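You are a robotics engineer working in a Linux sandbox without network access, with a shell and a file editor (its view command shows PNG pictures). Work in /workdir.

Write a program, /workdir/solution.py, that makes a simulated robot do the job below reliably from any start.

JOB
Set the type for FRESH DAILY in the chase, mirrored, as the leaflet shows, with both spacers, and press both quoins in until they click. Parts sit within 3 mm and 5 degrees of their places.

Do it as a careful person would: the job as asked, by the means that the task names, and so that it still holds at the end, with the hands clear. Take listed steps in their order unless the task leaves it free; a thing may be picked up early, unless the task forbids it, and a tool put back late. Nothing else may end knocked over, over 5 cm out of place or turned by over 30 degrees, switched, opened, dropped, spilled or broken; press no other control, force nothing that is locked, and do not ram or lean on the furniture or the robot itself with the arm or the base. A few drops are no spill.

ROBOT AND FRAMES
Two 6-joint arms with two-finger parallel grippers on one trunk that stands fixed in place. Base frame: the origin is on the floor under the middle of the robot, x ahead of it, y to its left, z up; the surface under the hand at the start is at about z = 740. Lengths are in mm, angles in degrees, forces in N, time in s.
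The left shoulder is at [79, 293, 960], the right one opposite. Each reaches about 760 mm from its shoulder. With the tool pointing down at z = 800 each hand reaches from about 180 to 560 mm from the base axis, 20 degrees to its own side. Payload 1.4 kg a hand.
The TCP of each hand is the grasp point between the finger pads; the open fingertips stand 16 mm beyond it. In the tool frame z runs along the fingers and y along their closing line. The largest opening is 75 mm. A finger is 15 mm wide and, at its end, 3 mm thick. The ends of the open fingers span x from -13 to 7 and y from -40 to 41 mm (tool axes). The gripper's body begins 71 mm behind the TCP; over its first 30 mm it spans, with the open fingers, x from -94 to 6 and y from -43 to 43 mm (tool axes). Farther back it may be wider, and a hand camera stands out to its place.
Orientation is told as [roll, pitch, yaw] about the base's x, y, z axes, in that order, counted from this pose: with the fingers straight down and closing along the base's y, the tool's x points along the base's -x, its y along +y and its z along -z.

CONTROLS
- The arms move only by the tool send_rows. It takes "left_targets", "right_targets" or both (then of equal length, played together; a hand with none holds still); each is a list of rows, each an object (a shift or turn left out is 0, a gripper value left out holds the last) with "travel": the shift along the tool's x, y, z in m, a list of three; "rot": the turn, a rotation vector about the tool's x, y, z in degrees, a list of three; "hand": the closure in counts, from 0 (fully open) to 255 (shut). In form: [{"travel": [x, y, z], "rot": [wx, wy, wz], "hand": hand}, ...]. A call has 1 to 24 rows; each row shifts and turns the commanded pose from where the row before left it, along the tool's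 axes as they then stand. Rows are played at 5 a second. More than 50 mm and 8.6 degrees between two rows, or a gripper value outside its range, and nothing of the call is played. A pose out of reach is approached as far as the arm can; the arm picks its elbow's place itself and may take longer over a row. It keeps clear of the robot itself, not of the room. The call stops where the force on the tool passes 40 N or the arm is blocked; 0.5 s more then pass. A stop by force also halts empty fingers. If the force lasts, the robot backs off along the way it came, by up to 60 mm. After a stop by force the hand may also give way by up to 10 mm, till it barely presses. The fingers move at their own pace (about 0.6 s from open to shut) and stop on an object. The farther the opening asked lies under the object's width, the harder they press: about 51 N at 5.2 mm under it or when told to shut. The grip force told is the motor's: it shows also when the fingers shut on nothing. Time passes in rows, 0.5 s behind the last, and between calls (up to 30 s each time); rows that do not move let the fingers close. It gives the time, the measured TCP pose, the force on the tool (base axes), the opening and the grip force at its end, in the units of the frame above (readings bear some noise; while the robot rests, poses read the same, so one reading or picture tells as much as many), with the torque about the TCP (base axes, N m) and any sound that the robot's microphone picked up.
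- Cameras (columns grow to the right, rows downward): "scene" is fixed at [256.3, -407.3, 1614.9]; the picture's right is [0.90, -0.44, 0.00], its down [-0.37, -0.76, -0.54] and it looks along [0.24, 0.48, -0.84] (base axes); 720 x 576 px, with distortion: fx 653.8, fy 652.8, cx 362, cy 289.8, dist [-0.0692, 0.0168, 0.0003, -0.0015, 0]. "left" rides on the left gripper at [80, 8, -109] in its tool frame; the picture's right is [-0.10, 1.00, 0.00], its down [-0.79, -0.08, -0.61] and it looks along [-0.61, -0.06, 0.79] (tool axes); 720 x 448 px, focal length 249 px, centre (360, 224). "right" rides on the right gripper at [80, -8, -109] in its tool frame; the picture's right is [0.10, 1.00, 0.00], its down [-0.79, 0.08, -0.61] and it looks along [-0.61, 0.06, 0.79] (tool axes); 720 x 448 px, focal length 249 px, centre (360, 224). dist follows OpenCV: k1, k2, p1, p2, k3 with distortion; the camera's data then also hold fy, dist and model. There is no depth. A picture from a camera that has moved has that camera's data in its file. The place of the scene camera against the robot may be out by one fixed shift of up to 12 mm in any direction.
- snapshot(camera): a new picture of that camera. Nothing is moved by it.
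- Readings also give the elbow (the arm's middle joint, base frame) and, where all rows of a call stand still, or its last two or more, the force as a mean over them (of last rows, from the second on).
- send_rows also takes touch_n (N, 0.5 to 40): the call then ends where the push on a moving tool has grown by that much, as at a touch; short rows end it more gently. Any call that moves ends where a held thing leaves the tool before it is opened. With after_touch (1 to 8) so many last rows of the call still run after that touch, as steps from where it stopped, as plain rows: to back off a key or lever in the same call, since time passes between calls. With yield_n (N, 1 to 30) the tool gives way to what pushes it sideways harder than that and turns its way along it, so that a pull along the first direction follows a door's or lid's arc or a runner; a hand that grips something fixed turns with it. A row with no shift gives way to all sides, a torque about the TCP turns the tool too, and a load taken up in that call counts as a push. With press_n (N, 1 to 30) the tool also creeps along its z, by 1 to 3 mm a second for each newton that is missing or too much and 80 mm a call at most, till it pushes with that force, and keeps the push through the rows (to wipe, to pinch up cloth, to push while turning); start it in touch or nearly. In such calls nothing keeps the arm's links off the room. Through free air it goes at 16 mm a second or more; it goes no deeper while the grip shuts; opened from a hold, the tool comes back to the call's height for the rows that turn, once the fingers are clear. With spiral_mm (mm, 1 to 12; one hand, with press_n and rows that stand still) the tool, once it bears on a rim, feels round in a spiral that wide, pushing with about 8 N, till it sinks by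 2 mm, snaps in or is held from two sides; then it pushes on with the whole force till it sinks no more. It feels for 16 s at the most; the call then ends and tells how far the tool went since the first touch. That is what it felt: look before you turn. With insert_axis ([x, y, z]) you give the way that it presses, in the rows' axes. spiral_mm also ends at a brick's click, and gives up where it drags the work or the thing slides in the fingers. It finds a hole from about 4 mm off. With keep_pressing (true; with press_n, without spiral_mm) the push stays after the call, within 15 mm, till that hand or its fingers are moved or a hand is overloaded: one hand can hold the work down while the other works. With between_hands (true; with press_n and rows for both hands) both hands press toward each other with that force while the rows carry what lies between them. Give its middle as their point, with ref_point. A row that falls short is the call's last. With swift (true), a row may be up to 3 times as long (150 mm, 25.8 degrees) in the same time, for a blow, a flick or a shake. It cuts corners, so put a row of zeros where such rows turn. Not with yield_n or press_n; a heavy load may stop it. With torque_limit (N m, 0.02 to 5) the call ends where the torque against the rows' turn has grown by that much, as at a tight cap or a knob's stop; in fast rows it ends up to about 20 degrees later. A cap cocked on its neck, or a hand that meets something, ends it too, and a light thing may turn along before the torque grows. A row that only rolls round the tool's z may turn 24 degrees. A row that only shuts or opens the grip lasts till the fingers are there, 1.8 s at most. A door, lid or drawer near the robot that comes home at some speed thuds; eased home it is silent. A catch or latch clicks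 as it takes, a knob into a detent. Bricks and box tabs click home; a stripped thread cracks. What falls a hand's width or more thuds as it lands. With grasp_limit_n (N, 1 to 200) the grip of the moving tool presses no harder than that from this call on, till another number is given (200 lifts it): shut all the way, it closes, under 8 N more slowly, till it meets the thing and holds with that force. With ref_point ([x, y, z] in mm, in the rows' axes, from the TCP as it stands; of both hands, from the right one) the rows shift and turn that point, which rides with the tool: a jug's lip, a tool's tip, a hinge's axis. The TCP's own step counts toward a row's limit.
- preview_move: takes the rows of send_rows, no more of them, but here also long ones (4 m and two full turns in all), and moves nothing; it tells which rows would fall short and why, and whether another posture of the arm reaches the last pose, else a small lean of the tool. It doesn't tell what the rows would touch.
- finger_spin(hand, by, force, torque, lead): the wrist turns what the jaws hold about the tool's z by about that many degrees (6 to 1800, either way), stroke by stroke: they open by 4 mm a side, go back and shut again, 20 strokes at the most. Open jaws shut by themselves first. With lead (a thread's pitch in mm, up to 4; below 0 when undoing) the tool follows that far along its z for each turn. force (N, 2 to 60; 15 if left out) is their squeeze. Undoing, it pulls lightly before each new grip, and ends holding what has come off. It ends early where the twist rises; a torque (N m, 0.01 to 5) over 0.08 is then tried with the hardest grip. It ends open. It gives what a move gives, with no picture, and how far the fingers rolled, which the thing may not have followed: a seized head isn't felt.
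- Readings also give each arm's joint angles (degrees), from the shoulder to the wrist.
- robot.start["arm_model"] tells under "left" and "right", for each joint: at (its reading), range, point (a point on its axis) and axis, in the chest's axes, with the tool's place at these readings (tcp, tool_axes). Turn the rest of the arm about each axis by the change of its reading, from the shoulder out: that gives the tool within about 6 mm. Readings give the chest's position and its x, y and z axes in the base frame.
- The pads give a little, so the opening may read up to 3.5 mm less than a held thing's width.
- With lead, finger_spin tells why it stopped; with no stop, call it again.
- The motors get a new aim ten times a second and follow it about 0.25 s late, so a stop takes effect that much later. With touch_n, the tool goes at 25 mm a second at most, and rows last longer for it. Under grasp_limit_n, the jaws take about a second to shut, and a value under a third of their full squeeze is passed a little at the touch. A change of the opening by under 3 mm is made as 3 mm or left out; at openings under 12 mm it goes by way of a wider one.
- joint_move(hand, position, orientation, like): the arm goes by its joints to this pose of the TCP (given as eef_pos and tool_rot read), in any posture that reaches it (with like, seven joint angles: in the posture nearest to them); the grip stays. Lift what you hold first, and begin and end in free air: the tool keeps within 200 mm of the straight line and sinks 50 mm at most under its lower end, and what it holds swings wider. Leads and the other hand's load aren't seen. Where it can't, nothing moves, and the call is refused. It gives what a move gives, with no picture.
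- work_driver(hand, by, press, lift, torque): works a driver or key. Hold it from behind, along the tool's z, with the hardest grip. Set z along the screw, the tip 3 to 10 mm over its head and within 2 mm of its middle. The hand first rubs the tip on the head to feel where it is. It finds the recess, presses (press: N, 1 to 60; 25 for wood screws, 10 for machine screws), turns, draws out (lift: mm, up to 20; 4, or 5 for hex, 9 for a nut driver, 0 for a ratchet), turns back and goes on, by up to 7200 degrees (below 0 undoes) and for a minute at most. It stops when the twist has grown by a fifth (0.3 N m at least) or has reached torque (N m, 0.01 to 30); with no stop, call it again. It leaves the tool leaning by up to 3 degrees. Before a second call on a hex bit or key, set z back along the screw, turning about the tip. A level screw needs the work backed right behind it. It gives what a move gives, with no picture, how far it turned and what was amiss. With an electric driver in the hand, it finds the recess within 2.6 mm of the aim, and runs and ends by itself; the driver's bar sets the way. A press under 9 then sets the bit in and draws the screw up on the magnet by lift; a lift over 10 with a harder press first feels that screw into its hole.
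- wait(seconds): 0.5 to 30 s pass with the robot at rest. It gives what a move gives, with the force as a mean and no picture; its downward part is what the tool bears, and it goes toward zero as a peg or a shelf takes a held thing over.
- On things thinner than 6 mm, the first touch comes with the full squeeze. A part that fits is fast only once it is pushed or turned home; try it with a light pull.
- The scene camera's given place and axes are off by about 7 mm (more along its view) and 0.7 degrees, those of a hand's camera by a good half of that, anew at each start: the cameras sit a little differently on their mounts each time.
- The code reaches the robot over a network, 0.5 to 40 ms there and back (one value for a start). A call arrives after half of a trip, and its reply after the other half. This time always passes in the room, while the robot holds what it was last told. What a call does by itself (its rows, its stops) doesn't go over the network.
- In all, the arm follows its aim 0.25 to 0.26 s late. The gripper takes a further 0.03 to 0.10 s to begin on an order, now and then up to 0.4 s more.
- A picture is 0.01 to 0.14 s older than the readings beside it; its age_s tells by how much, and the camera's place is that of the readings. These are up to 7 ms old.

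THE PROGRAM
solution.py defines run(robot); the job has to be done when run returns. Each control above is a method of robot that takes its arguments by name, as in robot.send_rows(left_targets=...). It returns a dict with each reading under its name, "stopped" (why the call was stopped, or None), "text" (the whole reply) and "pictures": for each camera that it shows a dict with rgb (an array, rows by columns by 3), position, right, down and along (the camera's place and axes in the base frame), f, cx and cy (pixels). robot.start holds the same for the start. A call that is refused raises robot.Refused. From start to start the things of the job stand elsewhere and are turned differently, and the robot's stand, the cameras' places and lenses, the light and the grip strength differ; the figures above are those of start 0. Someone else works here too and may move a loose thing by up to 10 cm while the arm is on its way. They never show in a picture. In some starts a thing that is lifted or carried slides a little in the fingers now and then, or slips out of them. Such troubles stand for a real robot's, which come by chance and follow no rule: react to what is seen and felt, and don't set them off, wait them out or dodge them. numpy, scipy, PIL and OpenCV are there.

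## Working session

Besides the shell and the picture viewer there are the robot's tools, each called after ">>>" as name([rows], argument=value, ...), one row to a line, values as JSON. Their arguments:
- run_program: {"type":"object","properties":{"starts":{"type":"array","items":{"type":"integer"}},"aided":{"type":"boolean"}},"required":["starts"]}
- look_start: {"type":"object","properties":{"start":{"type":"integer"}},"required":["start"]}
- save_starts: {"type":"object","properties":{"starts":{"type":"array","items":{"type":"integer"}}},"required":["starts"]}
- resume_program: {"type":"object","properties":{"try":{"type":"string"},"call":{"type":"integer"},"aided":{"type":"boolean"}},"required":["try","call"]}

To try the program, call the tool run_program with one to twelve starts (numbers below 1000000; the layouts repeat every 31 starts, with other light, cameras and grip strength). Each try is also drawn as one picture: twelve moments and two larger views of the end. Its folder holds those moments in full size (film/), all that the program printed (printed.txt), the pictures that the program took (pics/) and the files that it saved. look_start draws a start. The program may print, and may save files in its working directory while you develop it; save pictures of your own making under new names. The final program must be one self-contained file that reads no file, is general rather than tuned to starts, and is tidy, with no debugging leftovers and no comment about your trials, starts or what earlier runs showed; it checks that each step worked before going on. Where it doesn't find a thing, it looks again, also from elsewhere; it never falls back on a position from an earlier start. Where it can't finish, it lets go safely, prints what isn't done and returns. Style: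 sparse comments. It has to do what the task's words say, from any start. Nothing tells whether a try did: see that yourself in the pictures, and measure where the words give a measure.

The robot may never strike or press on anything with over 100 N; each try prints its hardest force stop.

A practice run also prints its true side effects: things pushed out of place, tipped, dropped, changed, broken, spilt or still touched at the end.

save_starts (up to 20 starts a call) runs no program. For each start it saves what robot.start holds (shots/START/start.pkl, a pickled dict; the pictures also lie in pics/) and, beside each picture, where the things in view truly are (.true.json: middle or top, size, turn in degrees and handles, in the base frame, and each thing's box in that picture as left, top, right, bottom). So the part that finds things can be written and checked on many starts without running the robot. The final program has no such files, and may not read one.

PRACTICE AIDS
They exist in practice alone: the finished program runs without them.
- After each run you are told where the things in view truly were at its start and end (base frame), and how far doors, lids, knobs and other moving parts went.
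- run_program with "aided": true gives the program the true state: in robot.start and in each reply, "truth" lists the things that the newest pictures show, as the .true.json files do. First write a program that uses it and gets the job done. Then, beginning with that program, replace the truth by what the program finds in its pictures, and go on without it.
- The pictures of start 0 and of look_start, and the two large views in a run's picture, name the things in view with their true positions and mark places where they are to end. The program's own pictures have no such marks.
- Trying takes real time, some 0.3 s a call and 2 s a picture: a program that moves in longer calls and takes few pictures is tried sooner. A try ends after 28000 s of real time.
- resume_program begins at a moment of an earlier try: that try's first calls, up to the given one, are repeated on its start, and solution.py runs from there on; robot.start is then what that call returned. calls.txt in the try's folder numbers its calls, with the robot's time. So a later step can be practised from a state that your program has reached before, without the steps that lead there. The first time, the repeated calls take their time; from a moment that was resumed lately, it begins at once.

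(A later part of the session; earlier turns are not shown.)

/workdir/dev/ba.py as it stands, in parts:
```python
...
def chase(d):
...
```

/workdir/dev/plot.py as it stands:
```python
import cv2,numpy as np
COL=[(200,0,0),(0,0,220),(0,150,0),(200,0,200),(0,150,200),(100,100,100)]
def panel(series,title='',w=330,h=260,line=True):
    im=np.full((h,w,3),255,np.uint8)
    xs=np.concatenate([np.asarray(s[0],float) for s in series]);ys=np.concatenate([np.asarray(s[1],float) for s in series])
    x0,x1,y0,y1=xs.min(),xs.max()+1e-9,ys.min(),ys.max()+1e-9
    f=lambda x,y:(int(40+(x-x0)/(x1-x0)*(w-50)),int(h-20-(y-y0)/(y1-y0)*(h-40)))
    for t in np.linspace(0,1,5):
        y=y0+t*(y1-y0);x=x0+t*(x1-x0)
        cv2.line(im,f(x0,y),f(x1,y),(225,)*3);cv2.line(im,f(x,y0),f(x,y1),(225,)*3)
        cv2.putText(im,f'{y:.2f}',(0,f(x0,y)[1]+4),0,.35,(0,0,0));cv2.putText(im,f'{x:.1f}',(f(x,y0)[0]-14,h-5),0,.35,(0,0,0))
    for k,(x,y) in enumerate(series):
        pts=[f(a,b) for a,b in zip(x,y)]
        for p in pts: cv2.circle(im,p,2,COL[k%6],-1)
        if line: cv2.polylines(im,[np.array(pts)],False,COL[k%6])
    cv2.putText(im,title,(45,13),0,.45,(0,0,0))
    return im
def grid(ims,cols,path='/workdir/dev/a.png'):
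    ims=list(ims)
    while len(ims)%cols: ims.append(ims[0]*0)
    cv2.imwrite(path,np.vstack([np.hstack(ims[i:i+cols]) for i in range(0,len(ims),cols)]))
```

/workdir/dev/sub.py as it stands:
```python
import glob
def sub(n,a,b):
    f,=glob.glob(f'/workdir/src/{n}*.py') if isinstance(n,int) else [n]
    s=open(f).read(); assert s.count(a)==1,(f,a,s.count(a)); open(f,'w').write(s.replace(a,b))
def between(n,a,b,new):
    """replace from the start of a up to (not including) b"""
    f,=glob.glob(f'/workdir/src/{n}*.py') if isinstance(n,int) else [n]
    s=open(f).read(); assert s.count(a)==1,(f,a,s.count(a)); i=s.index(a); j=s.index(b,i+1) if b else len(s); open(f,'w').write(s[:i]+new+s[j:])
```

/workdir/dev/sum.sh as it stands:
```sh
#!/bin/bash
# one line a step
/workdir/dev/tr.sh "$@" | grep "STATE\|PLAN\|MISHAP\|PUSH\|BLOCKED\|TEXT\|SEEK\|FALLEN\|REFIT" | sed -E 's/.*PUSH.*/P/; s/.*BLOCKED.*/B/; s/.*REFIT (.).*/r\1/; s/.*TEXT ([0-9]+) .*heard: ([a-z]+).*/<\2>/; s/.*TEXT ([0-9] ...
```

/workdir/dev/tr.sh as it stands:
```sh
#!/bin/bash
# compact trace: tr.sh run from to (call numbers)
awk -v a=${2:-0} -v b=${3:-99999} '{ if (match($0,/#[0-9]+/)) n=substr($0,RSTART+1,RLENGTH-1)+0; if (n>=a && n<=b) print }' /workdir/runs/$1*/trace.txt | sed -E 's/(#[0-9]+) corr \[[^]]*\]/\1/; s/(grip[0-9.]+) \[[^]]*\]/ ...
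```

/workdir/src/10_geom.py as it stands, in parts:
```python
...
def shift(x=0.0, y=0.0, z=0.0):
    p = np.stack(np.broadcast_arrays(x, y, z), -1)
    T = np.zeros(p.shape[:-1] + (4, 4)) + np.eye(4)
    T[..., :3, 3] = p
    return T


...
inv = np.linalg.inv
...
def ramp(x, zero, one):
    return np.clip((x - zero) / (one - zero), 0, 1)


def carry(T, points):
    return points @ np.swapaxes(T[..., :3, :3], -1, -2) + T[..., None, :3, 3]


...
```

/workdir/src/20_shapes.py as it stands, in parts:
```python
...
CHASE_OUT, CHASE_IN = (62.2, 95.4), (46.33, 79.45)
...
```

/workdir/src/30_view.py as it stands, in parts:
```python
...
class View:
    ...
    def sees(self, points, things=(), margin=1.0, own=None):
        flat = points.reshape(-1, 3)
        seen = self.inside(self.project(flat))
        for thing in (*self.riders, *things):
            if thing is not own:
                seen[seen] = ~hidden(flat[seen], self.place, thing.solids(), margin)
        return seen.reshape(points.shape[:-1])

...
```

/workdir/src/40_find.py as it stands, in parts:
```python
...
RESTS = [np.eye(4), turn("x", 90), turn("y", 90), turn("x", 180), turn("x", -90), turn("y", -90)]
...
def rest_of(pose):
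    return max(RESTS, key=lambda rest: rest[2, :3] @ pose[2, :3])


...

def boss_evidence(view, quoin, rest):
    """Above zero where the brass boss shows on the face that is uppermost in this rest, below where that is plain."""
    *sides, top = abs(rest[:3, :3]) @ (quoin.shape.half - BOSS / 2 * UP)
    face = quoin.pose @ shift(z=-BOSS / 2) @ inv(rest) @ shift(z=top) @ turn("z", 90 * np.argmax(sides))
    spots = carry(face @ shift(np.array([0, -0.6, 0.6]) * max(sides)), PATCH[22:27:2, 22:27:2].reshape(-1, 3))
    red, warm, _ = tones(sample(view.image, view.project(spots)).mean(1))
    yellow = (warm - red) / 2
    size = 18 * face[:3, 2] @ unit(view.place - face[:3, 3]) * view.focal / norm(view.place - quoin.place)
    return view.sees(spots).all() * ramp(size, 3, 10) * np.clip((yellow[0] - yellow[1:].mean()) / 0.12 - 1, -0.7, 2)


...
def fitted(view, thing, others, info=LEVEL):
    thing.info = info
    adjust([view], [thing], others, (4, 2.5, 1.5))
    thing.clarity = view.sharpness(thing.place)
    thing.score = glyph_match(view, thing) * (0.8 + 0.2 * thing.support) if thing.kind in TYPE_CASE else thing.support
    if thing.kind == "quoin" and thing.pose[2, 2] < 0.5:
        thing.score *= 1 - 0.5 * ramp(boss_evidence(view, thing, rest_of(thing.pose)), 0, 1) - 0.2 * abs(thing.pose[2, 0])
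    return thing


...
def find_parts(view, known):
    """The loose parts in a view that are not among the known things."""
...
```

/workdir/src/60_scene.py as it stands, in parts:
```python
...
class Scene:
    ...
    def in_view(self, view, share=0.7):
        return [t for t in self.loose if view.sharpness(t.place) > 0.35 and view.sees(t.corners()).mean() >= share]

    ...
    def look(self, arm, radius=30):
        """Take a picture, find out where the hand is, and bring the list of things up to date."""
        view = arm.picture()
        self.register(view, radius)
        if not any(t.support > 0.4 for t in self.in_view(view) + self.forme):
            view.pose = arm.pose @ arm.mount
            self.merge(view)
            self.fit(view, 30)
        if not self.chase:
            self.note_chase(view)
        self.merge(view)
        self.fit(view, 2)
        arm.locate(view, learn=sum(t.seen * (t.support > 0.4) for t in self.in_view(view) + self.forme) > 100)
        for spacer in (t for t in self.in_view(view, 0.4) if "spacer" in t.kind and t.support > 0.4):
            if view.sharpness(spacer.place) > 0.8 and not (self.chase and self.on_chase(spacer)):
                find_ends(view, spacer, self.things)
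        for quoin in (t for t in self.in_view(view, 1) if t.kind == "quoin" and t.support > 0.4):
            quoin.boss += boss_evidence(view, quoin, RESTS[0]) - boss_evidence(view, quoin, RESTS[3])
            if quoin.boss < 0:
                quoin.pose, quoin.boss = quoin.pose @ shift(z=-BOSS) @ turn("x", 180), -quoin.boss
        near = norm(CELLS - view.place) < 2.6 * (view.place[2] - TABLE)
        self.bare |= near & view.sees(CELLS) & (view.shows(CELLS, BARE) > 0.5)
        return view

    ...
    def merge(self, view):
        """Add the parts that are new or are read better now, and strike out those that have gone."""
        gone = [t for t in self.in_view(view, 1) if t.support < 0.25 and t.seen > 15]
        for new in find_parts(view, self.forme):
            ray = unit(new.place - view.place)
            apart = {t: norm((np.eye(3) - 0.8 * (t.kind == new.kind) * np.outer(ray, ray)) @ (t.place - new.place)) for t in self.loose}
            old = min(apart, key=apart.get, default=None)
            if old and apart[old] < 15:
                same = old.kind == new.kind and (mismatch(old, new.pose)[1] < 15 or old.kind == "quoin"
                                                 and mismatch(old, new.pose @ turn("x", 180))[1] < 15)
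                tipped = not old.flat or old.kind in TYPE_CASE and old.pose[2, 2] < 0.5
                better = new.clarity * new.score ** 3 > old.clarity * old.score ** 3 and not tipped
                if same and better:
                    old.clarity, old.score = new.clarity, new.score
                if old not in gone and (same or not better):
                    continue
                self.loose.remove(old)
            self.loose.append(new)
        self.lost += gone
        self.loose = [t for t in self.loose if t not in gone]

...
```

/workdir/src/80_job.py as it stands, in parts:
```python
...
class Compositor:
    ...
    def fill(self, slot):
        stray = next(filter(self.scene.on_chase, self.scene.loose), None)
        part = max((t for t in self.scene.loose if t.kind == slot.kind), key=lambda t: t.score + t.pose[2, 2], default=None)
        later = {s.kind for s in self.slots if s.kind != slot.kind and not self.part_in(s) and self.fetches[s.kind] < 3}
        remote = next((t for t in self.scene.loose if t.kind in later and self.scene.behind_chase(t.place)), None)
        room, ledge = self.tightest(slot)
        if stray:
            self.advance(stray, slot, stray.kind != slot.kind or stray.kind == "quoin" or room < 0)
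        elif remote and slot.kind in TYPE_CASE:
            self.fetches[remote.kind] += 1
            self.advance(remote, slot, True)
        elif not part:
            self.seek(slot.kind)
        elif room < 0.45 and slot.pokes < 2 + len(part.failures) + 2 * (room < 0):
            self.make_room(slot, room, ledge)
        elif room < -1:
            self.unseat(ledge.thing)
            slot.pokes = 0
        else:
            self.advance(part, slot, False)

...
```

>>> run_program(starts=[144,29,11,0], aided=true)

```text
start 144: the program ran to its end; ended at 1109 s after 1063 calls; force stops 0; side effects: none; picture: runs/029_start144/film.png
truly, at the start (base frame, mm): letter f block middle [704.0, -215.0, 754.0], turned 79.0 degrees; letter r block middle [559.0, 189.0, 754.0], turned 78.0 degrees; letter e block middle [583.0, -211.0, 754.0], turned -77.0 degrees; letter s block middle [525.0, 106.0, 754.0], turned 20.0 degrees; letter h block middle [586.0, 320.0, 754.0], turned 98.0 degrees; letter d block middle [378.0, -36.0, 754.0], turned -24.0 degrees; letter a block middle [469.0, 99.0, 754.0], turned 143.0 degrees; letter i block middle [378.0, -156.0, 754.0], turned 95.0 degrees; letter l block middle [361.0, 238.0, 754.0], turned 75.0 degrees; letter y block middle [494.0, 344.0, 754.0], turned -120.0 degrees; long spacer middle [495.0, -166.0, 746.0], turned -110.0 degrees; short spacer middle [462.0, -12.0, 746.0], turned -38.0 degrees; spring quoin middle [681.0, -80.0, 749.0], turned -13.0 degrees; spring quoin middle [502.0, -284.0, 749.0], turned -103.0 degrees; letter p block middle [395.0, -198.0, 754.0], turned -90.0 degrees; letter t block middle [470.0, 207.0, 754.0], turned -96.0 degrees
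truly, at the end (base frame, mm): letter f block middle [618.0, -63.0, 762.0], turned -90.0 degrees; letter r block middle [618.0, -39.0, 762.0], turned -90.0 degrees; letter e block middle [618.0, -14.0, 762.0], turned -90.0 degrees; letter s block middle [618.0, 10.0, 762.0], turned 90.0 degrees; letter h block middle [618.0, 36.0, 762.0], turned 90.0 degrees; letter d block middle [563.0, -61.0, 762.0], turned -90.0 degrees; letter a block middle [563.0, -32.0, 762.0], turned -90.0 degrees; letter i block middle [563.0, -10.0, 762.0], turned 90.0 degrees; letter l block middle [563.0, 9.0, 762.0], turned -90.0 degrees; letter y block middle [563.0, 36.0, 762.0], turned -90.0 degrees; long spacer middle [591.0, -9.0, 754.0], turned -90.0 degrees; short spacer middle [591.0, -81.0, 754.0], turned -90.0 degrees; spring quoin middle [567.0, -98.0, 760.0], turned 89.0 degrees; spring quoin middle [613.0, -98.0, 760.0], turned -90.0 degrees; letter p block middle [395.0, -198.0, 754.0], turned -90.0 degrees; green work t-shirt middle [635.0, 603.0, 781.0], its own corners (two of the hem, then the upper outer ends) [[499.0, 647.0, 742.0], [635.0, 621.0, 741.0], [549.0, 526.0, 743.0], [565.0, 681.0, 741.0]], the middle of its top edge [774.0, 594.0, 749.0], 13% lying open
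Trying again: the picture does not show what it should
cpu 101

start 29: the program ran to its end; ended at 1078 s after 1027 calls; force stops 0; side effects: none; picture: runs/029_start29/film.png
truly, at the start (base frame, mm): letter f block middle [518.0, -232.0, 754.0], turned 30.0 degrees; letter r block middle [684.0, -1.0, 754.0], turned -6.0 degrees; letter e block middle [446.0, -237.0, 754.0], turned -146.0 degrees; letter s block middle [383.0, 163.0, 754.0], turned -130.0 degrees; letter h block middle [471.0, -98.0, 754.0], turned -92.0 degrees; letter d block middle [403.0, 22.0, 754.0], turned -104.0 degrees; letter a block middle [577.0, 163.0, 754.0], turned -166.0 degrees; letter i block middle [669.0, -199.0, 754.0], turned -18.0 degrees; letter l block middle [575.0, 246.0, 754.0], turned 117.0 degrees; letter y block middle [645.0, 129.0, 754.0], turned 95.0 degrees; long spacer middle [506.0, 27.0, 746.0], turned -154.0 degrees; short spacer middle [482.0, -343.0, 746.0], turned 50.0 degrees; spring quoin middle [364.0, -175.0, 749.0], turned 86.0 degrees; spring quoin middle [359.0, -364.0, 749.0], turned -157.0 degrees; letter t block middle [470.0, 107.0, 754.0], turned -96.0 degrees; letter p block middle [395.0, -298.0, 754.0], turned -90.0 degrees
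truly, at the end (base frame, mm): letter f block middle [618.0, -163.0, 762.0], turned -90.0 degrees; letter r block middle [618.0, -139.0, 762.0], turned -90.0 degrees; letter e block middle [618.0, -114.0, 762.0], turned -90.0 degrees; letter s block middle [618.0, -90.0, 762.0], turned 90.0 degrees; letter h block middle [618.0, -64.0, 762.0], turned -90.0 degrees; letter d block middle [564.0, -160.0, 762.0], turned -90.0 degrees; letter a block middle [562.0, -132.0, 762.0], turned -90.0 degrees; letter i block middle [562.0, -110.0, 762.0], turned 90.0 degrees; letter l block middle [562.0, -91.0, 762.0], turned -90.0 degrees; letter y block middle [563.0, -65.0, 762.0], turned -90.0 degrees; long spacer middle [591.0, -109.0, 754.0], turned -90.0 degrees; short spacer middle [590.0, -181.0, 754.0], turned 90.0 degrees; spring quoin middle [613.0, -198.0, 760.0], turned 90.0 degrees; spring quoin middle [567.0, -198.0, 760.0], turned -90.0 degrees; letter p block middle [395.0, -298.0, 754.0], turned -90.0 degrees; green work t-shirt middle [635.0, 503.0, 781.0], its own corners (two of the hem, then the upper outer ends) [[499.0, 547.0, 742.0], [635.0, 521.0, 741.0], [549.0, 426.0, 743.0], [565.0, 581.0, 741.0]], the middle of its top edge [774.0, 494.0, 749.0], 13% lying open
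cpu 65

start 11: the program ran to its end; ended at 1095 s after 1004 calls; force stops 0; side effects: none; picture: runs/029_start11/film.png
truly, at the start (base frame, mm): letter f block middle [457.0, -181.0, 754.0], turned 103.0 degrees; letter r block middle [641.0, 168.0, 754.0], turned -132.0 degrees; letter e block middle [403.0, -126.0, 754.0], turned -118.0 degrees; letter s block middle [401.0, -182.0, 754.0], turned 155.0 degrees; letter h block middle [537.0, -209.0, 754.0], turned -30.0 degrees; letter d block middle [588.0, 229.0, 754.0], turned -80.0 degrees; letter a block middle [490.0, 155.0, 754.0], turned -43.0 degrees; letter i block middle [412.0, -252.0, 754.0], turned 111.0 degrees; letter l block middle [500.0, 324.0, 754.0], turned 175.0 degrees; letter y block middle [650.0, 103.0, 754.0], turned -148.0 degrees; long spacer middle [384.0, 28.0, 746.0], turned -51.0 degrees; short spacer middle [345.0, -101.0, 746.0], turned 4.0 degrees; spring quoin middle [610.0, -242.0, 749.0], turned 7.0 degrees; spring quoin middle [630.0, -47.0, 749.0], turned 153.0 degrees; letter p block middle [345.0, -198.0, 754.0], turned -90.0 degrees; letter t block middle [420.0, 207.0, 754.0], turned -96.0 degrees
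truly, at the end (base frame, mm): letter f block middle [568.0, -63.0, 762.0], turned -90.0 degrees; letter r block middle [568.0, -39.0, 762.0], turned -90.0 degrees; letter e block middle [568.0, -14.0, 762.0], turned -90.0 degrees; letter s block middle [568.0, 10.0, 762.0], turned 90.0 degrees; letter h block middle [568.0, 37.0, 762.0], turned -90.0 degrees; letter d block middle [513.0, -61.0, 762.0], turned -90.0 degrees; letter a block middle [513.0, -32.0, 762.0], turned -90.0 degrees; letter i block middle [514.0, -10.0, 762.0], turned 90.0 degrees; letter l block middle [514.0, 9.0, 762.0], turned -90.0 degrees; letter y block middle [513.0, 35.0, 762.0], turned -90.0 degrees; long spacer middle [541.0, -9.0, 754.0], turned -90.0 degrees; short spacer middle [540.0, -81.0, 754.0], turned -90.0 degrees; spring quoin middle [517.0, -98.0, 760.0], turned -90.0 degrees; spring quoin middle [563.0, -98.0, 760.0], turned -91.0 degrees; letter p block middle [345.0, -198.0, 754.0], turned -90.0 degrees; letter t block middle [420.0, 207.0, 754.0], turned -96.0 degrees
Trying again: quoin is no longer where it was
Trying again: quoin is no longer where it was
Trying again: quoin is no longer where it was
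cpu 82

start 0: the program ran to its end; ended at 1099 s after 988 calls; force stops 0; side effects: none; picture: runs/029_start0/film.png
truly, at the start (base frame, mm): letter f block middle [613.0, -208.0, 754.0], turned 80.0 degrees; letter r block middle [339.0, 213.0, 754.0], turned -100.0 degrees; letter e block middle [622.0, -49.0, 754.0], turned 31.0 degrees; letter s block middle [632.0, 64.0, 754.0], turned 12.0 degrees; letter h block middle [553.0, 279.0, 754.0], turned 42.0 degrees; letter d block middle [382.0, 155.0, 754.0], turned -64.0 degrees; letter a block middle [453.0, 155.0, 754.0], turned 8.0 degrees; letter i block middle [350.0, -134.0, 754.0], turned 93.0 degrees; letter l block middle [606.0, 129.0, 754.0], turned -124.0 degrees; letter y block middle [341.0, 334.0, 754.0], turned 171.0 degrees; long spacer middle [450.0, -179.0, 746.0], turned -41.0 degrees; short spacer middle [497.0, 215.0, 746.0], turned -176.0 degrees; spring quoin middle [478.0, 86.0, 749.0], turned -72.0 degrees; spring quoin middle [367.0, -82.0, 749.0], turned 69.0 degrees; letter t block middle [420.0, 207.0, 754.0], turned -96.0 degrees; letter p block middle [345.0, -198.0, 754.0], turned -90.0 degrees
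truly, at the end (base frame, mm): letter f block middle [568.0, -63.0, 762.0], turned -90.0 degrees; letter r block middle [568.0, -39.0, 762.0], turned -90.0 degrees; letter e block middle [568.0, -14.0, 762.0], turned -90.0 degrees; letter s block middle [568.0, 10.0, 762.0], turned -90.0 degrees; letter h block middle [568.0, 37.0, 762.0], turned 90.0 degrees; letter d block middle [513.0, -61.0, 762.0], turned -90.0 degrees; letter a block middle [514.0, -32.0, 762.0], turned -90.0 degrees; letter i block middle [512.0, -10.0, 762.0], turned 90.0 degrees; letter l block middle [512.0, 9.0, 762.0], turned -90.0 degrees; letter y block middle [512.0, 35.0, 762.0], turned -88.0 degrees; long spacer middle [541.0, -9.0, 754.0], turned -90.0 degrees; short spacer middle [541.0, -81.0, 754.0], turned 90.0 degrees; spring quoin middle [563.0, -98.0, 760.0], turned -90.0 degrees; spring quoin middle [517.0, -98.0, 760.0], turned 90.0 degrees; letter p block middle [345.0, -198.0, 754.0], turned -90.0 degrees; letter t block middle [420.0, 207.0, 754.0], turned -96.0 degrees
cpu 73
```

```bash
cd /workdir; for r in 11 144; do W=170 dev/sum.sh 029_start$r; done; cat dev/t2.sh dev/show2.py dev/tq.py
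```

```text
2 
22 short spacer rw14 10>10 344,-98>538,-71 SEEK-SEAT s True 
71 long spacer rw18 -20>-20 378,32>535,1 SEEK-SEAT l True 
112 ASIDE quoin lw38 48>48 626,-32>420,110 
136 P rl 
155 F rw36 -30>-30 458,-175>564,-52 
186 R lw26 41>41 629,183>563,-27 B rF rR 
248 ASIDE Y lw30 41>41 640,117>380,280 
274 E rw24 34>34 402,-122>562,-2 rF rR 
312 S rw24 34>34 403,-178>561,21 
347 H rw36 10>10 540,-198>330,0 ; lw36 -30>-30 330,0>560,48 
371 H lw36 -30>-30 327,-2>560,48 
418 P rl 
437 D lw27 27>27 573,242>509,-51 
480 A lw30 27>27 479,164>508,-23 
533 I rw36 -20>-20 417,-247>507,- 
583 L lw22 20>20 481,330>506,18 rE rS 
623 P rs 
644 ASIDE quoin lw18 10>10 488,53>410,30 !! step quoin is no longer where it was rs 
659 ASIDE quoin lw24 10>10 486,51>410,30 
662 
662 P rF 
689 Y lw36 20>20 377,277>505,44 rs rE rS rD rA 
726 P rE 
755 quoin lw24 0>0 420,109>420,110 ; rw38 41>-37/12 420,110>320,0 ; rw38 -20>-20 320,0>561,-87 
779 quoin rw38 41>-37/12 418,110>320,0 ; rw38 -20>-20 320,0>561,-87 
814 quoin rw38 -20>-20 324,-3>561,-87 !! step quoin is no longer where it was 
825 quoin rw38 -10>-10 322,-3>561,-87 !! step quoin is no longer where it was 
839 quoin rw18 20>20 322,-3>561,-87 P <snap> P 
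880 quoin rw38 41>-37/12 610,-225>400,-270 ; rw18 10>10 400,-270>515,-88 
916 
916 quoin rw18 10>10 400,-271>515,-88 P P P P <snap> P rR rE 
1000 rR rE

2 
22 short spacer rw14 20>20 447,-9>580,-72 B SEEK-SEAT s True 
73 long spacer rw18 -20>-20/12 490,-161>576,1 SEEK-SEAT l True 
139 ASIDE quoin rw44 48>48 670,-65>450,-130 
142 ASIDE quoin rw44 48>48 666,-66>450,-130 
145 ASIDE quoin rw44 48>48 668,-66>450,-130 
148 F rw22 48>48 700,-198>450,-130 ; rw36 0>0 450,-130>450,-130 ; rw22 41>41 450,-130>606,-52 
183 F rw36 0>0 448,-133>450,-130 ; rw22 41>41 450,-130>606,-52 
209 F rw22 41>41 449,-131>606,-52 
248 R lw36 0>0 533,197>380,140 ; rw26 41>41 380,140>605,-27 
282 R rw26 41>41 378,141>605,-27 
320 E rw24 48>48 581,-202>604,-2 !! track the picture does not show what it should 
347 E rw24 47/1>48 601,-3>604,-2 
367 S lw24 41>41 505,111>602,21 
399 H lw28 41>41 553,328>601,47 B B B 
487 P 
512 D rw27 27>27 365,-37>551,-52 
551 A lw30 34>34 449,103>549,-24 
603 I rw15 34>34 372,-158>548,-1 
659 L lw36 41>41 332,236>547,17 rs rF rD 
710 P 
731 P 
750 Y lw30 27>27 460,347>546,43 rs rE rS 
787 quoin rw24 0>0 501,-277>500,-260 ; rw38 41>-37/12 500,-260>500,-260 ; rw18 34>34 500,-260>604,-87 
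815 quoin  ASIDE quoin rw44 48>48 666,-67>450,-130 
842 
842 quoin rw38 41>-37/12 496,-262>500,-250 ; rw18 34>34 500,-250>604,-87 
869 quoin rw18 34>34 500,-251>604,-87 P P P P P <snap> P rE rS 
941 quoin rw38 41>-37/12 461,-123>450,-130 ; rw18 27>27 450,-130>558,-89 
971 quoin rw18 27>27 448,-128>558,-89 P P P P P P <snap> P rE 
1059
#!/bin/bash
/workdir/dev/tr.sh "$@" | paste -sd' ' | sed -E 's/ (#|PLAN|SET|MISHAP|TEXT|PUSH|BLOCKED)/\n\1/g; s/ch(\.[0-9]+)\/[0-9]+/c\1/g; s/grip\./g./g' | tr -s ' ' | cut -c1-${W:-140}
from lib import *
# show2.py scale x0 y0 x1 y1 run:n1,n2 run:n ...
a=[float(x) for x in sys.argv[1:6]];ims=[]
for s in sys.argv[6:]:
    r,ns=s.split(':');run,=glob.glob(f'/workdir/runs/{r}');ns=[int(n) for n in ns.split(',')]
    for l,v,ts in load_views(run,lambda l:l['n'] in ns):
        im=draw(v,ts+v.riders[1:],a[0],a[1:]).copy();cv2.putText(im,str(l['n']),(5,20),0,.6,(255,255,0),2);ims.append(im)
grid(ims,min(len(ims),max(1,1500//ims[0].shape[1])))
from lib import *
run,kind,a,b=sys.argv[1],sys.argv[2],int(sys.argv[3]),int(sys.argv[4])
V=pickle.load(open(f'runs/{run}/log.pkl','rb'))['V']
for l in V:
    if a<=l['n']<=b and l['truth'] and (l['tag']=='look' or sys.argv[5:]):
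        tr=l['truth'][0]; tr=tr['things'] if isinstance(tr,dict) and 'things' in tr else tr
        if isinstance(tr,dict): tr=sum((v['things'] if isinstance(v,dict) else v for v in tr.values()),[])
        print(l['n'],l['tag'],'TRUE',[(t['centre'],t['yaw'],t['tilt']) for t in tr if kind_of(t['name'])==kind],'EST',[(p[:3,3].round().tolist(),p[2,:3].round(1).tolist(),round(float(s),2)) for k,p,s,_ in l['things'] if k==kind])
```

```bash
cd /workdir; python3 dev/tq.py 029_start144 quoin 125 150; python3 dev/tq.py 029_start144 quoin 810 845; echo;  python3 dev/tq.py 029_start11 quoin 600 664;  python3 dev/tq.py 029_start11 quoin 810 845 1 | cut -c1-260; python3 dev/show2.py 2 200 40 520 280 029_start144:142,145,148,818 029_start11:644,647,659,662,817,821,828,832
```

```text
135 look TRUE [([681.0, -80.0, 749.0], -13.0, 90), ([502.0, -284.0, 749.0], -103.0, 90)] EST [([503.0, -278.0, 749.0], [-0.0, 1.0, -0.0], 0.54), ([670.0, -65.0, 749.0], [-0.0, 1.0, 0.0], 0.63)]
139 look TRUE [([681.0, -80.0, 749.0], -13.0, 90), ([502.0, -284.0, 749.0], -103.0, 90)] EST [([503.0, -278.0, 749.0], [-0.0, 1.0, -0.0], 0.54), ([670.0, -65.0, 749.0], [-0.0, 1.0, 0.0], 0.63)]
142 look TRUE [([681.0, -80.0, 749.0], -13.0, 90), ([502.0, -284.0, 749.0], -103.0, 90)] EST [([503.0, -278.0, 749.0], [-0.0, 1.0, -0.0], 0.54), ([667.0, -66.0, 749.0], [-0.0, -1.0, -0.0], 0.67)]
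145 look TRUE [([681.0, -80.0, 749.0], -13.0, 90), ([502.0, -284.0, 749.0], -103.0, 90)] EST [([503.0, -278.0, 749.0], [-0.0, 1.0, -0.0], 0.54), ([668.0, -67.0, 749.0], [-0.0, 1.0, 0.0], 0.68)]
148 look TRUE [([681.0, -80.0, 749.0], -13.0, 90), ([502.0, -284.0, 749.0], -103.0, 90)] EST [([503.0, -278.0, 749.0], [-0.0, 1.0, -0.0], 0.54), ([667.0, -66.0, 749.0], [-0.0, -1.0, -0.0], 0.65)]
815 look TRUE [([681.0, -80.0, 749.0], -13.0, 90), ([496.0, -265.0, 749.0], -5.0, 90)] EST [([667.0, -67.0, 749.0], [-0.0, -1.0, -0.0], 0.04), ([498.0, -261.0, 749.0], [0.0, 1.0, 0.0], 0.74)]
818 look TRUE [([681.0, -80.0, 749.0], -13.0, 90)] EST [([666.0, -67.0, 749.0], [-0.0, -1.0, -0.0], 0.77), ([498.0, -261.0, 749.0], [0.0, 1.0, 0.0], 0.74)]
832 look TRUE [([467.0, -131.0, 791.0], 2.0, 88), ([496.0, -265.0, 749.0], -5.0, 90)] EST [([497.0, -263.0, 749.0], [0.0, 1.0, -0.0], 0.56)]
842 look TRUE [([471.0, -124.0, 749.0], 23.0, 90), ([496.0, -265.0, 749.0], -5.0, 90)] EST [([497.0, -263.0, 749.0], [0.0, 1.0, -0.0], 0.49), ([460.0, -126.0, 749.0], [0.0, -1.0, -0.0], 0.48)]
845 look TRUE [([471.0, -124.0, 749.0], 23.0, 90), ([496.0, -265.0, 749.0], -5.0, 90)] EST [([494.0, -262.0, 749.0], [0.0, 1.0, -0.0], 0.59), ([461.0, -124.0, 749.0], [-0.0, -1.0, -0.0], 0.58)]

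623 look TRUE [([610.0, -242.0, 749.0], 7.0, 90), ([429.0, 103.0, 749.0], 149.0, 90)] EST [([611.0, -226.0, 749.0], [-0.0, -1.0, -0.0], 0.61), ([420.0, 107.0, 749.0], [0.0, 1.0, 0.0], 0.26)]
628 look TRUE [([610.0, -242.0, 749.0], 7.0, 90), ([429.0, 103.0, 749.0], 149.0, 90)] EST [([610.0, -225.0, 749.0], [-0.0, -1.0, -0.0], 0.63), ([420.0, 107.0, 749.0], [0.0, 1.0, 0.0], 0.26), ([488.0, 52.0, 759.0], [-1.0, -0.0, 0.0], 0.62)]
644 look TRUE [([610.0, -242.0, 749.0], 7.0, 90), ([429.0, 103.0, 749.0], 149.0, 90)] EST [([610.0, -225.0, 749.0], [-0.0, -1.0, -0.0], 0.63), ([420.0, 107.0, 749.0], [0.0, 1.0, 0.0], 0.49), ([488.0, 53.0, 759.0], [-1.0, -0.0, 0.0], 0.49)]
647 look TRUE [([610.0, -242.0, 749.0], 7.0, 90), ([429.0, 103.0, 749.0], 149.0, 90)] EST [([611.0, -226.0, 749.0], [-0.0, -1.0, -0.0], 0.61), ([420.0, 107.0, 749.0], [0.0, 1.0, 0.0], 0.65), ([487.0, 52.0, 759.0], [-1.0, -0.0, 0.0], 0.57)]
659 look TRUE [([610.0, -242.0, 749.0], 7.0, 90), ([429.0, 103.0, 749.0], 149.0, 90)] EST [([611.0, -226.0, 749.0], [-0.0, -1.0, -0.0], 0.61), ([420.0, 107.0, 749.0], [0.0, 1.0, 0.0], 0.55), ([486.0, 51.0, 759.0], [-1.0, -0.0, 0.0], 0.51)]
662 look TRUE [([610.0, -242.0, 749.0], 7.0, 90), ([429.0, 103.0, 749.0], 149.0, 90)] EST [([611.0, -226.0, 749.0], [-0.0, -1.0, -0.0], 0.61), ([420.0, 108.0, 749.0], [0.0, 1.0, -0.0], 0.61)]
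814 look TRUE [([610.0, -242.0, 749.0], 7.0, 90), ([323.0, 0.0, 752.0], -31.0, 0)] EST [([610.0, -227.0, 749.0], [-0.0, -1.0, -0.0], 0.56), ([324.0, -3.0, 752.0], [0.0, 0.0, 1.0], 0.34)]
817 look TRUE [([610.0, -242.0, 749.0], 7.0, 90), ([323.0, 0.0, 752.0], -31.0, 0)] EST [([610.0, -227.0, 749.0], [-0.0, -1.0, -0.0], 0.56), ([323.0, -3.0, 752.0], [0.0, 0.0, 1.0], 0.83)]
821 track TRUE [([610.0, -242.0, 749.0], 7.0, 90), ([323.0, 0.0, 752.0], -31.0, 0)] EST [([610.0, -227.0, 749.0], [-0.0, -1.0, -0.0], 0.56), ([323.0, -3.0, 752.0], [0.0, 0.0, 1.0], 0.14)]
825 look TRUE [([610.0, -242.0, 749.0], 7.0, 90), ([323.0, 0.0, 752.0], -31.0, 0)] EST [([610.0, -227.0, 749.0], [-0.0, -1.0, -0.0], 0.56), ([323.0, -3.0, 752.0], [0.0, 0.0, 1.0], 0.7)]
829 look TRUE [([610.0, -242.0, 749.0], 7.0, 90), ([323.0, 0.0, 752.0], -31.0, 0)] EST [([610.0, -227.0, 749.0], [-0.0, -1.0, -0.0], 0.56), ([323.0, -3.0, 752.0], [0.0, 0.0, 1.0], 0.31)]
833 track TRUE [([610.0, -242.0, 749.0], 7.0, 90), ([323.0, 0.0, 752.0], -31.0, 0)] EST [([610.0, -227.0, 749.0], [-0.0, -1.0, -0.0], 0.56), ([323.0, -3.0, 752.0], [0.0, 0.0, 1.0], 0.2)]
835 track TRUE [([610.0, -242.0, 749.0], 7.0, 90), ([323.0, 0.0, 752.0], -31.0, 0)] EST [([610.0, -227.0, 749.0], [-0.0, -1.0, -0.0], 0.56), ([323.0, -3.0, 752.0], [0.0, 0.0, 1.0], 0.19)]
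839 look TRUE [([610.0, -242.0, 749.0], 7.0, 90), ([323.0, 0.0, 752.0], -31.0, 0)] EST [([610.0, -227.0, 749.0], [-0.0, -1.0, -0.0], 0.56), ([323.0, -3.0, 752.0], [0.0, 0.0, 1.0], 0.31)]
843 look TRUE [([610.0, -242.0, 749.0], 7.0, 90), ([323.0, 0.0, 752.0], -31.0, 0)] EST [([610.0, -227.0, 749.0], [-0.0, -1.0, -0.0], 0.56), ([319.0, -1.0, 752.0], [-0.0, 0.0, 1.0], 0.82)]
```

View /workdir/dev/a.png

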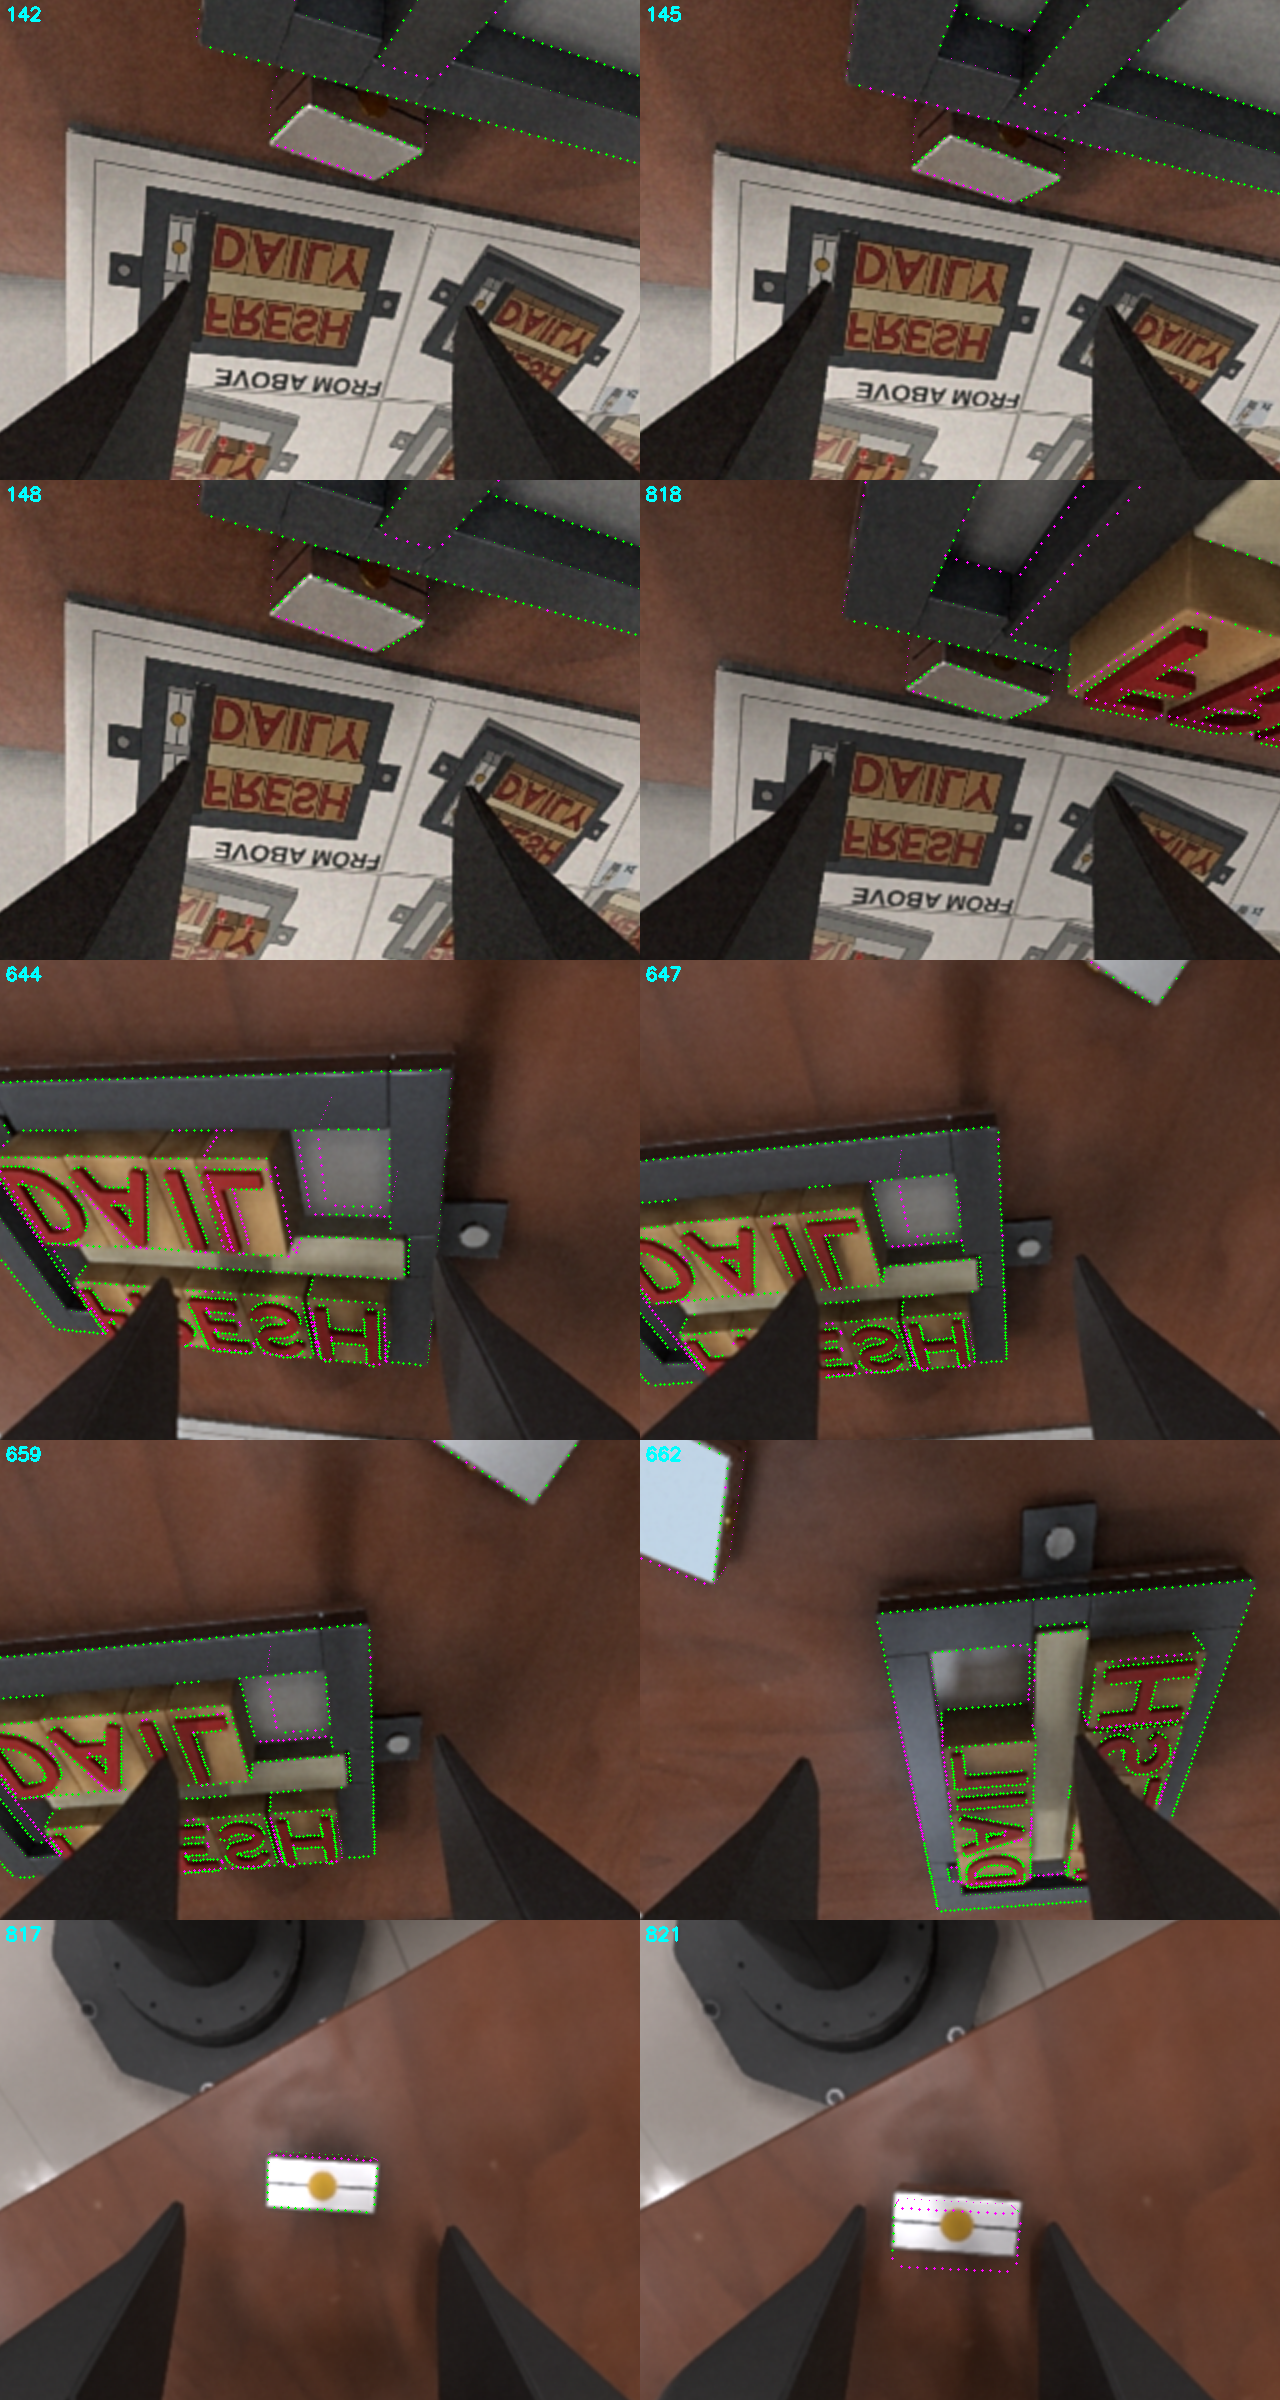

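```bash
cd /workdir; W=200 dev/t2.sh 029_start11 808 846; python3 dev/show2.py 1 0 0 720 448 029_start11:814,817,821,825,829,835; W=200 dev/t2.sh 029_start144 332 350
```

```text
#808 c.76 g.25 at [-213.1 24.7 -5 -11.8 -6.4 57.6] steer miss .9 [-2 2 -1.4 .5 .7 -.2] 
#814 look right t=897 corr [-2.1 2.5 .2 -.5 -.5 .1] T8 P7 q3 c8 n 4 STATE 814
PLAN quoin right w38 tilt -20/0>-20/0 from [324.3 -3.3 752] to [561.8 -87 760] 
#817 look right t=900 corr [8 -3.8 3.9 -1.1 -.2 .6] T8 q8 c8 n 4 
#821 c.06 steer miss .9 [1.5 -.1 3.2 -.9 -.3 1.8] 
MISHAP in step quoin is no longer where it was 
#825 look right t=908 corr [3 1 2.1 -.9 -.7 1.6] T8 q7 c0 n 5 STATE 825
PLAN quoin right w38 tilt -10/0>-10/0 from [322.8 -3 752] to [561.8 -87 760] 
#829 look right t=919 corr [-6.1 1.1 -.1 -1.6 -.3 -2.1] T8 q3 c0 n 5 
#833 c.00 jog [0 .2 0 .2 .9 .5] [.1 .1 .1 .1 .8 .6] 
#835 c.00 steer miss 1.0 [2.5 -1.7 .7 .4 .1 .5] 
MISHAP in step quoin is no longer where it was 
#839 look right t=928 corr [2 -1 1.8 -.6 -.6 .6] T9 q3 c0 n 5 STATE 839
PLAN quoin right w18 tilt 20/0>20/0 from [322.8 -3 752] to [561.8 -87 760] 
#843 look right t=936 corr [-.8 -2.8 -4.1 -.1 0 .8] q8 c9 n 5

#333 look right t=355 corr [-.2 .5 .2 .4 -.1 .6] q8 c9 n 11 g.59 at [26.1 19.7 51.7 1 -.8 1] 
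#335 c.79 g.54 at [26.8 17 31.1 -.2 0 -.1] steer miss .8 [.6 1.3 2.9 .2 0 .1] 
#337 c.81 g.54 at [26.9 17.2 16.7 -.3 .2 -.2] steer miss .4 [.9 -.3 1.3 .3 -.2 .2] jog [0 1 0 0 0 .] [.1 .6 .1 -.1 .2 -.1] 
#339 c.76 g.58 at [26.1 16.6 11 -.6 .5 -.2] jog [0 .7 0 0 0 0] [0 .9 -.2 0 0 0] 
#341 c.27 g.56 at [24.9 15.9 6.3 -.6 .8 -.1] jog [0 0 0 -.4 .7 0] [0 0 0 -.5 .5 .1] 
MISHAP in track the picture does not show what it should 
#347 look right t=366 corr [-.3 .5 -5.1 -.8 .9 -.3] q8 s5 c9 n 12
SET s[-1.2 -53.6 .1]7 l[-5.2 18.6 -4]7 F[27.5 -35.9 .9]7 R[26.6 -11.7 .5]7 STATE 347
PLAN E right w24 tilt 47/1>48/0 from [601.9 -3 809.2] to [604 -2.7 767.8] 
#349 look right t=368 corr [-.4 1.7 .5 .2 -.3 .4] q5 s5 c9 n 12 g.61 at [23.4 15.6 40.7 -.4 .4 .5]
```

View /workdir/dev/a.png

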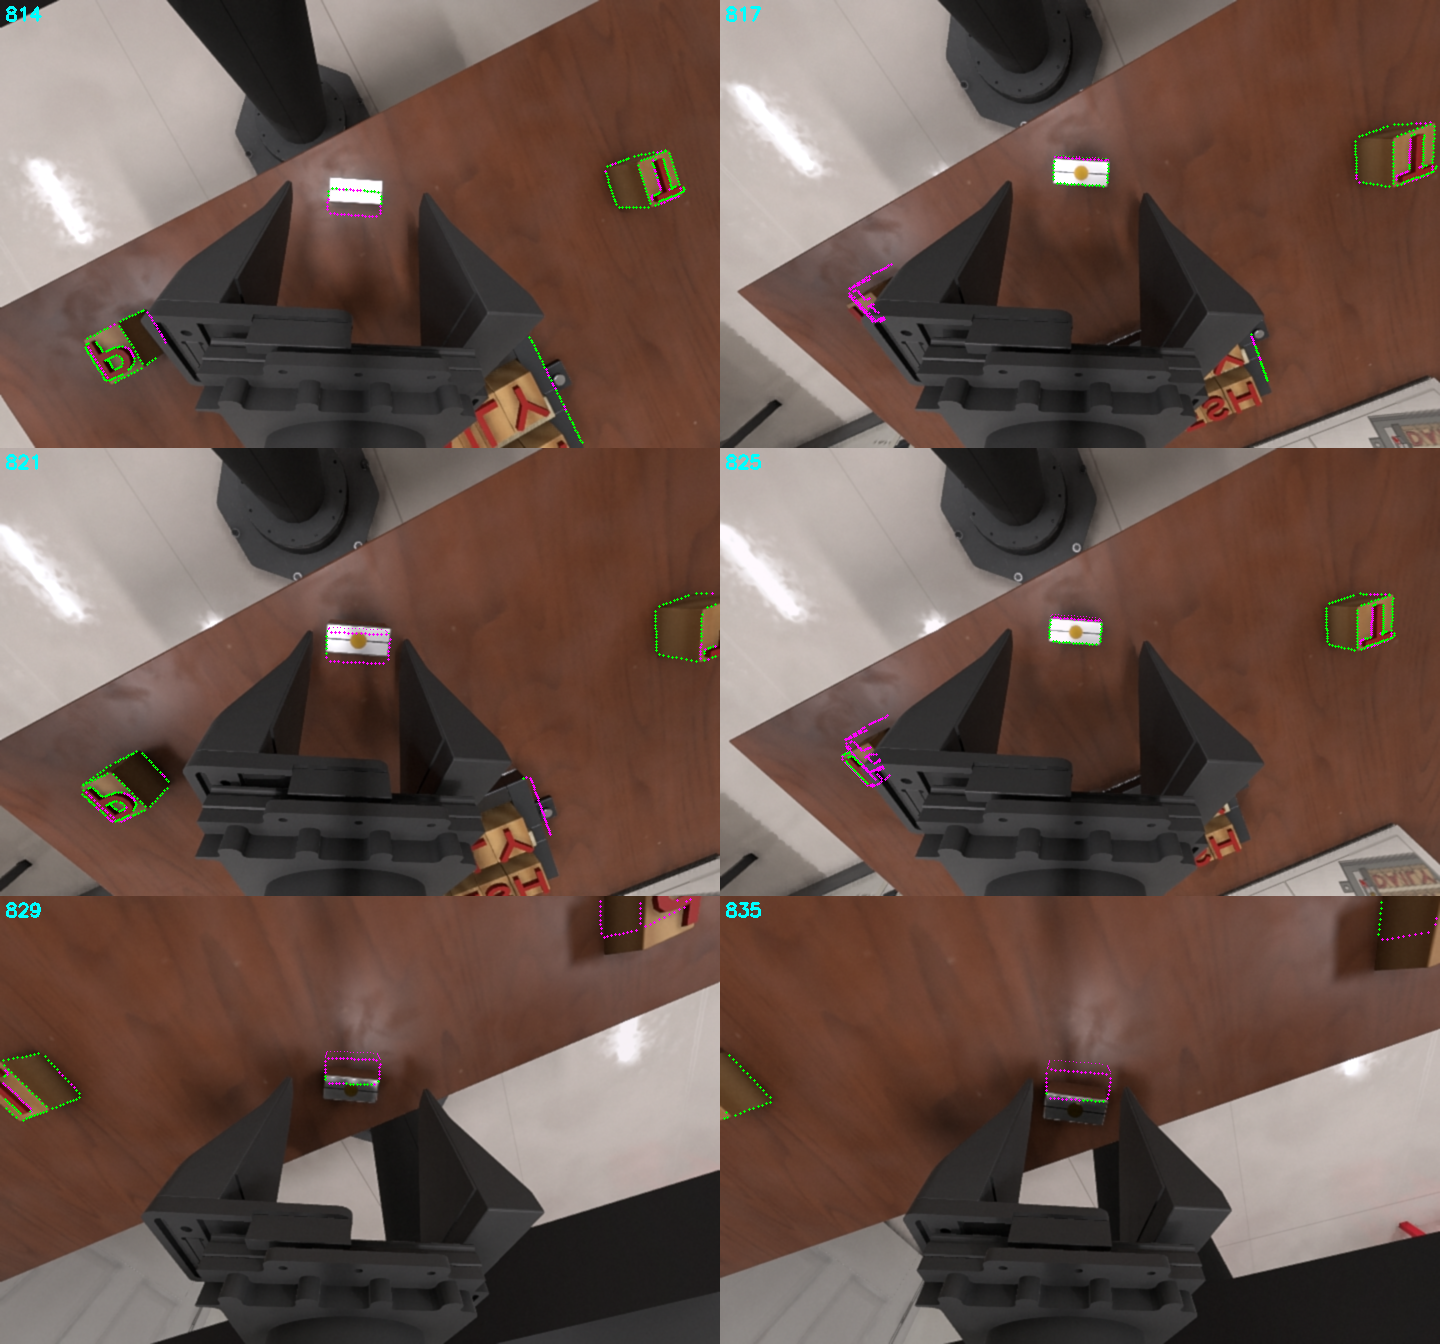

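```bash
cd /workdir; python3 - <<'P'
import sys; sys.path.insert(0,'dev')
from sub import *
sub(40,'def boss_evidence(view, quoin, rest):','def boss_evidence(view, quoin, rest, others):')
sub(40,'return view.sees(spots).all() * ramp(size','return view.sees(spots, others, own=quoin).all() * ramp(size')
sub(40,'boss_evidence(view, thing, rest_of(thing.pose))','boss_evidence(view, thing, rest_of(thing.pose), others)')
sub(60,'quoin.boss += boss_evidence(view, quoin, RESTS[0]) - boss_evidence(view, quoin, RESTS[3])','quoin.boss += boss_evidence(view, quoin, RESTS[0], self.things) - boss_evidence(view, quoin, RESTS[3], self.things)')
sub(60,'''        gone = [t for t in self.in_view(view, 1) if t.support < 0.25 and t.seen > 15]
        for new in find_parts(view, self.forme):
''','''        whole = self.in_view(view, 1)
        gone = [t for t in whole if t.support < 0.25 and t.seen > 15]
        for new in find_parts(view, self.forme):
            if self.chase and (abs(carry(inv(self.chase.pose), new.place)[0, :2]) < CHASE_OUT).all():
                continue  # a patch of the bright bed can look like a quoin
''')
sub(60,'''                if old not in gone and (same or not better):
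''','''                if same and not tipped and old in whole and new.support > old.support + 0.25:
                    old.pose = shift(*(new.place - old.place)[:2]) @ old.pose
                if old not in gone and (same or not better):
''')
sub(80,'self.fetches[s.kind] < 3','self.fetches[s.kind] < 4')
P
python3 - <<'P'
import sys; sys.path.insert(0,'dev')
from lib import *
print(carry(inv(shift(1,2,3)), np.array([5.,5,5])))
P
python3 dev/show2.py 1 0 0 720 448 029_start144:337,339,341,347
```

```text
[[4. 3. 2.]]
```

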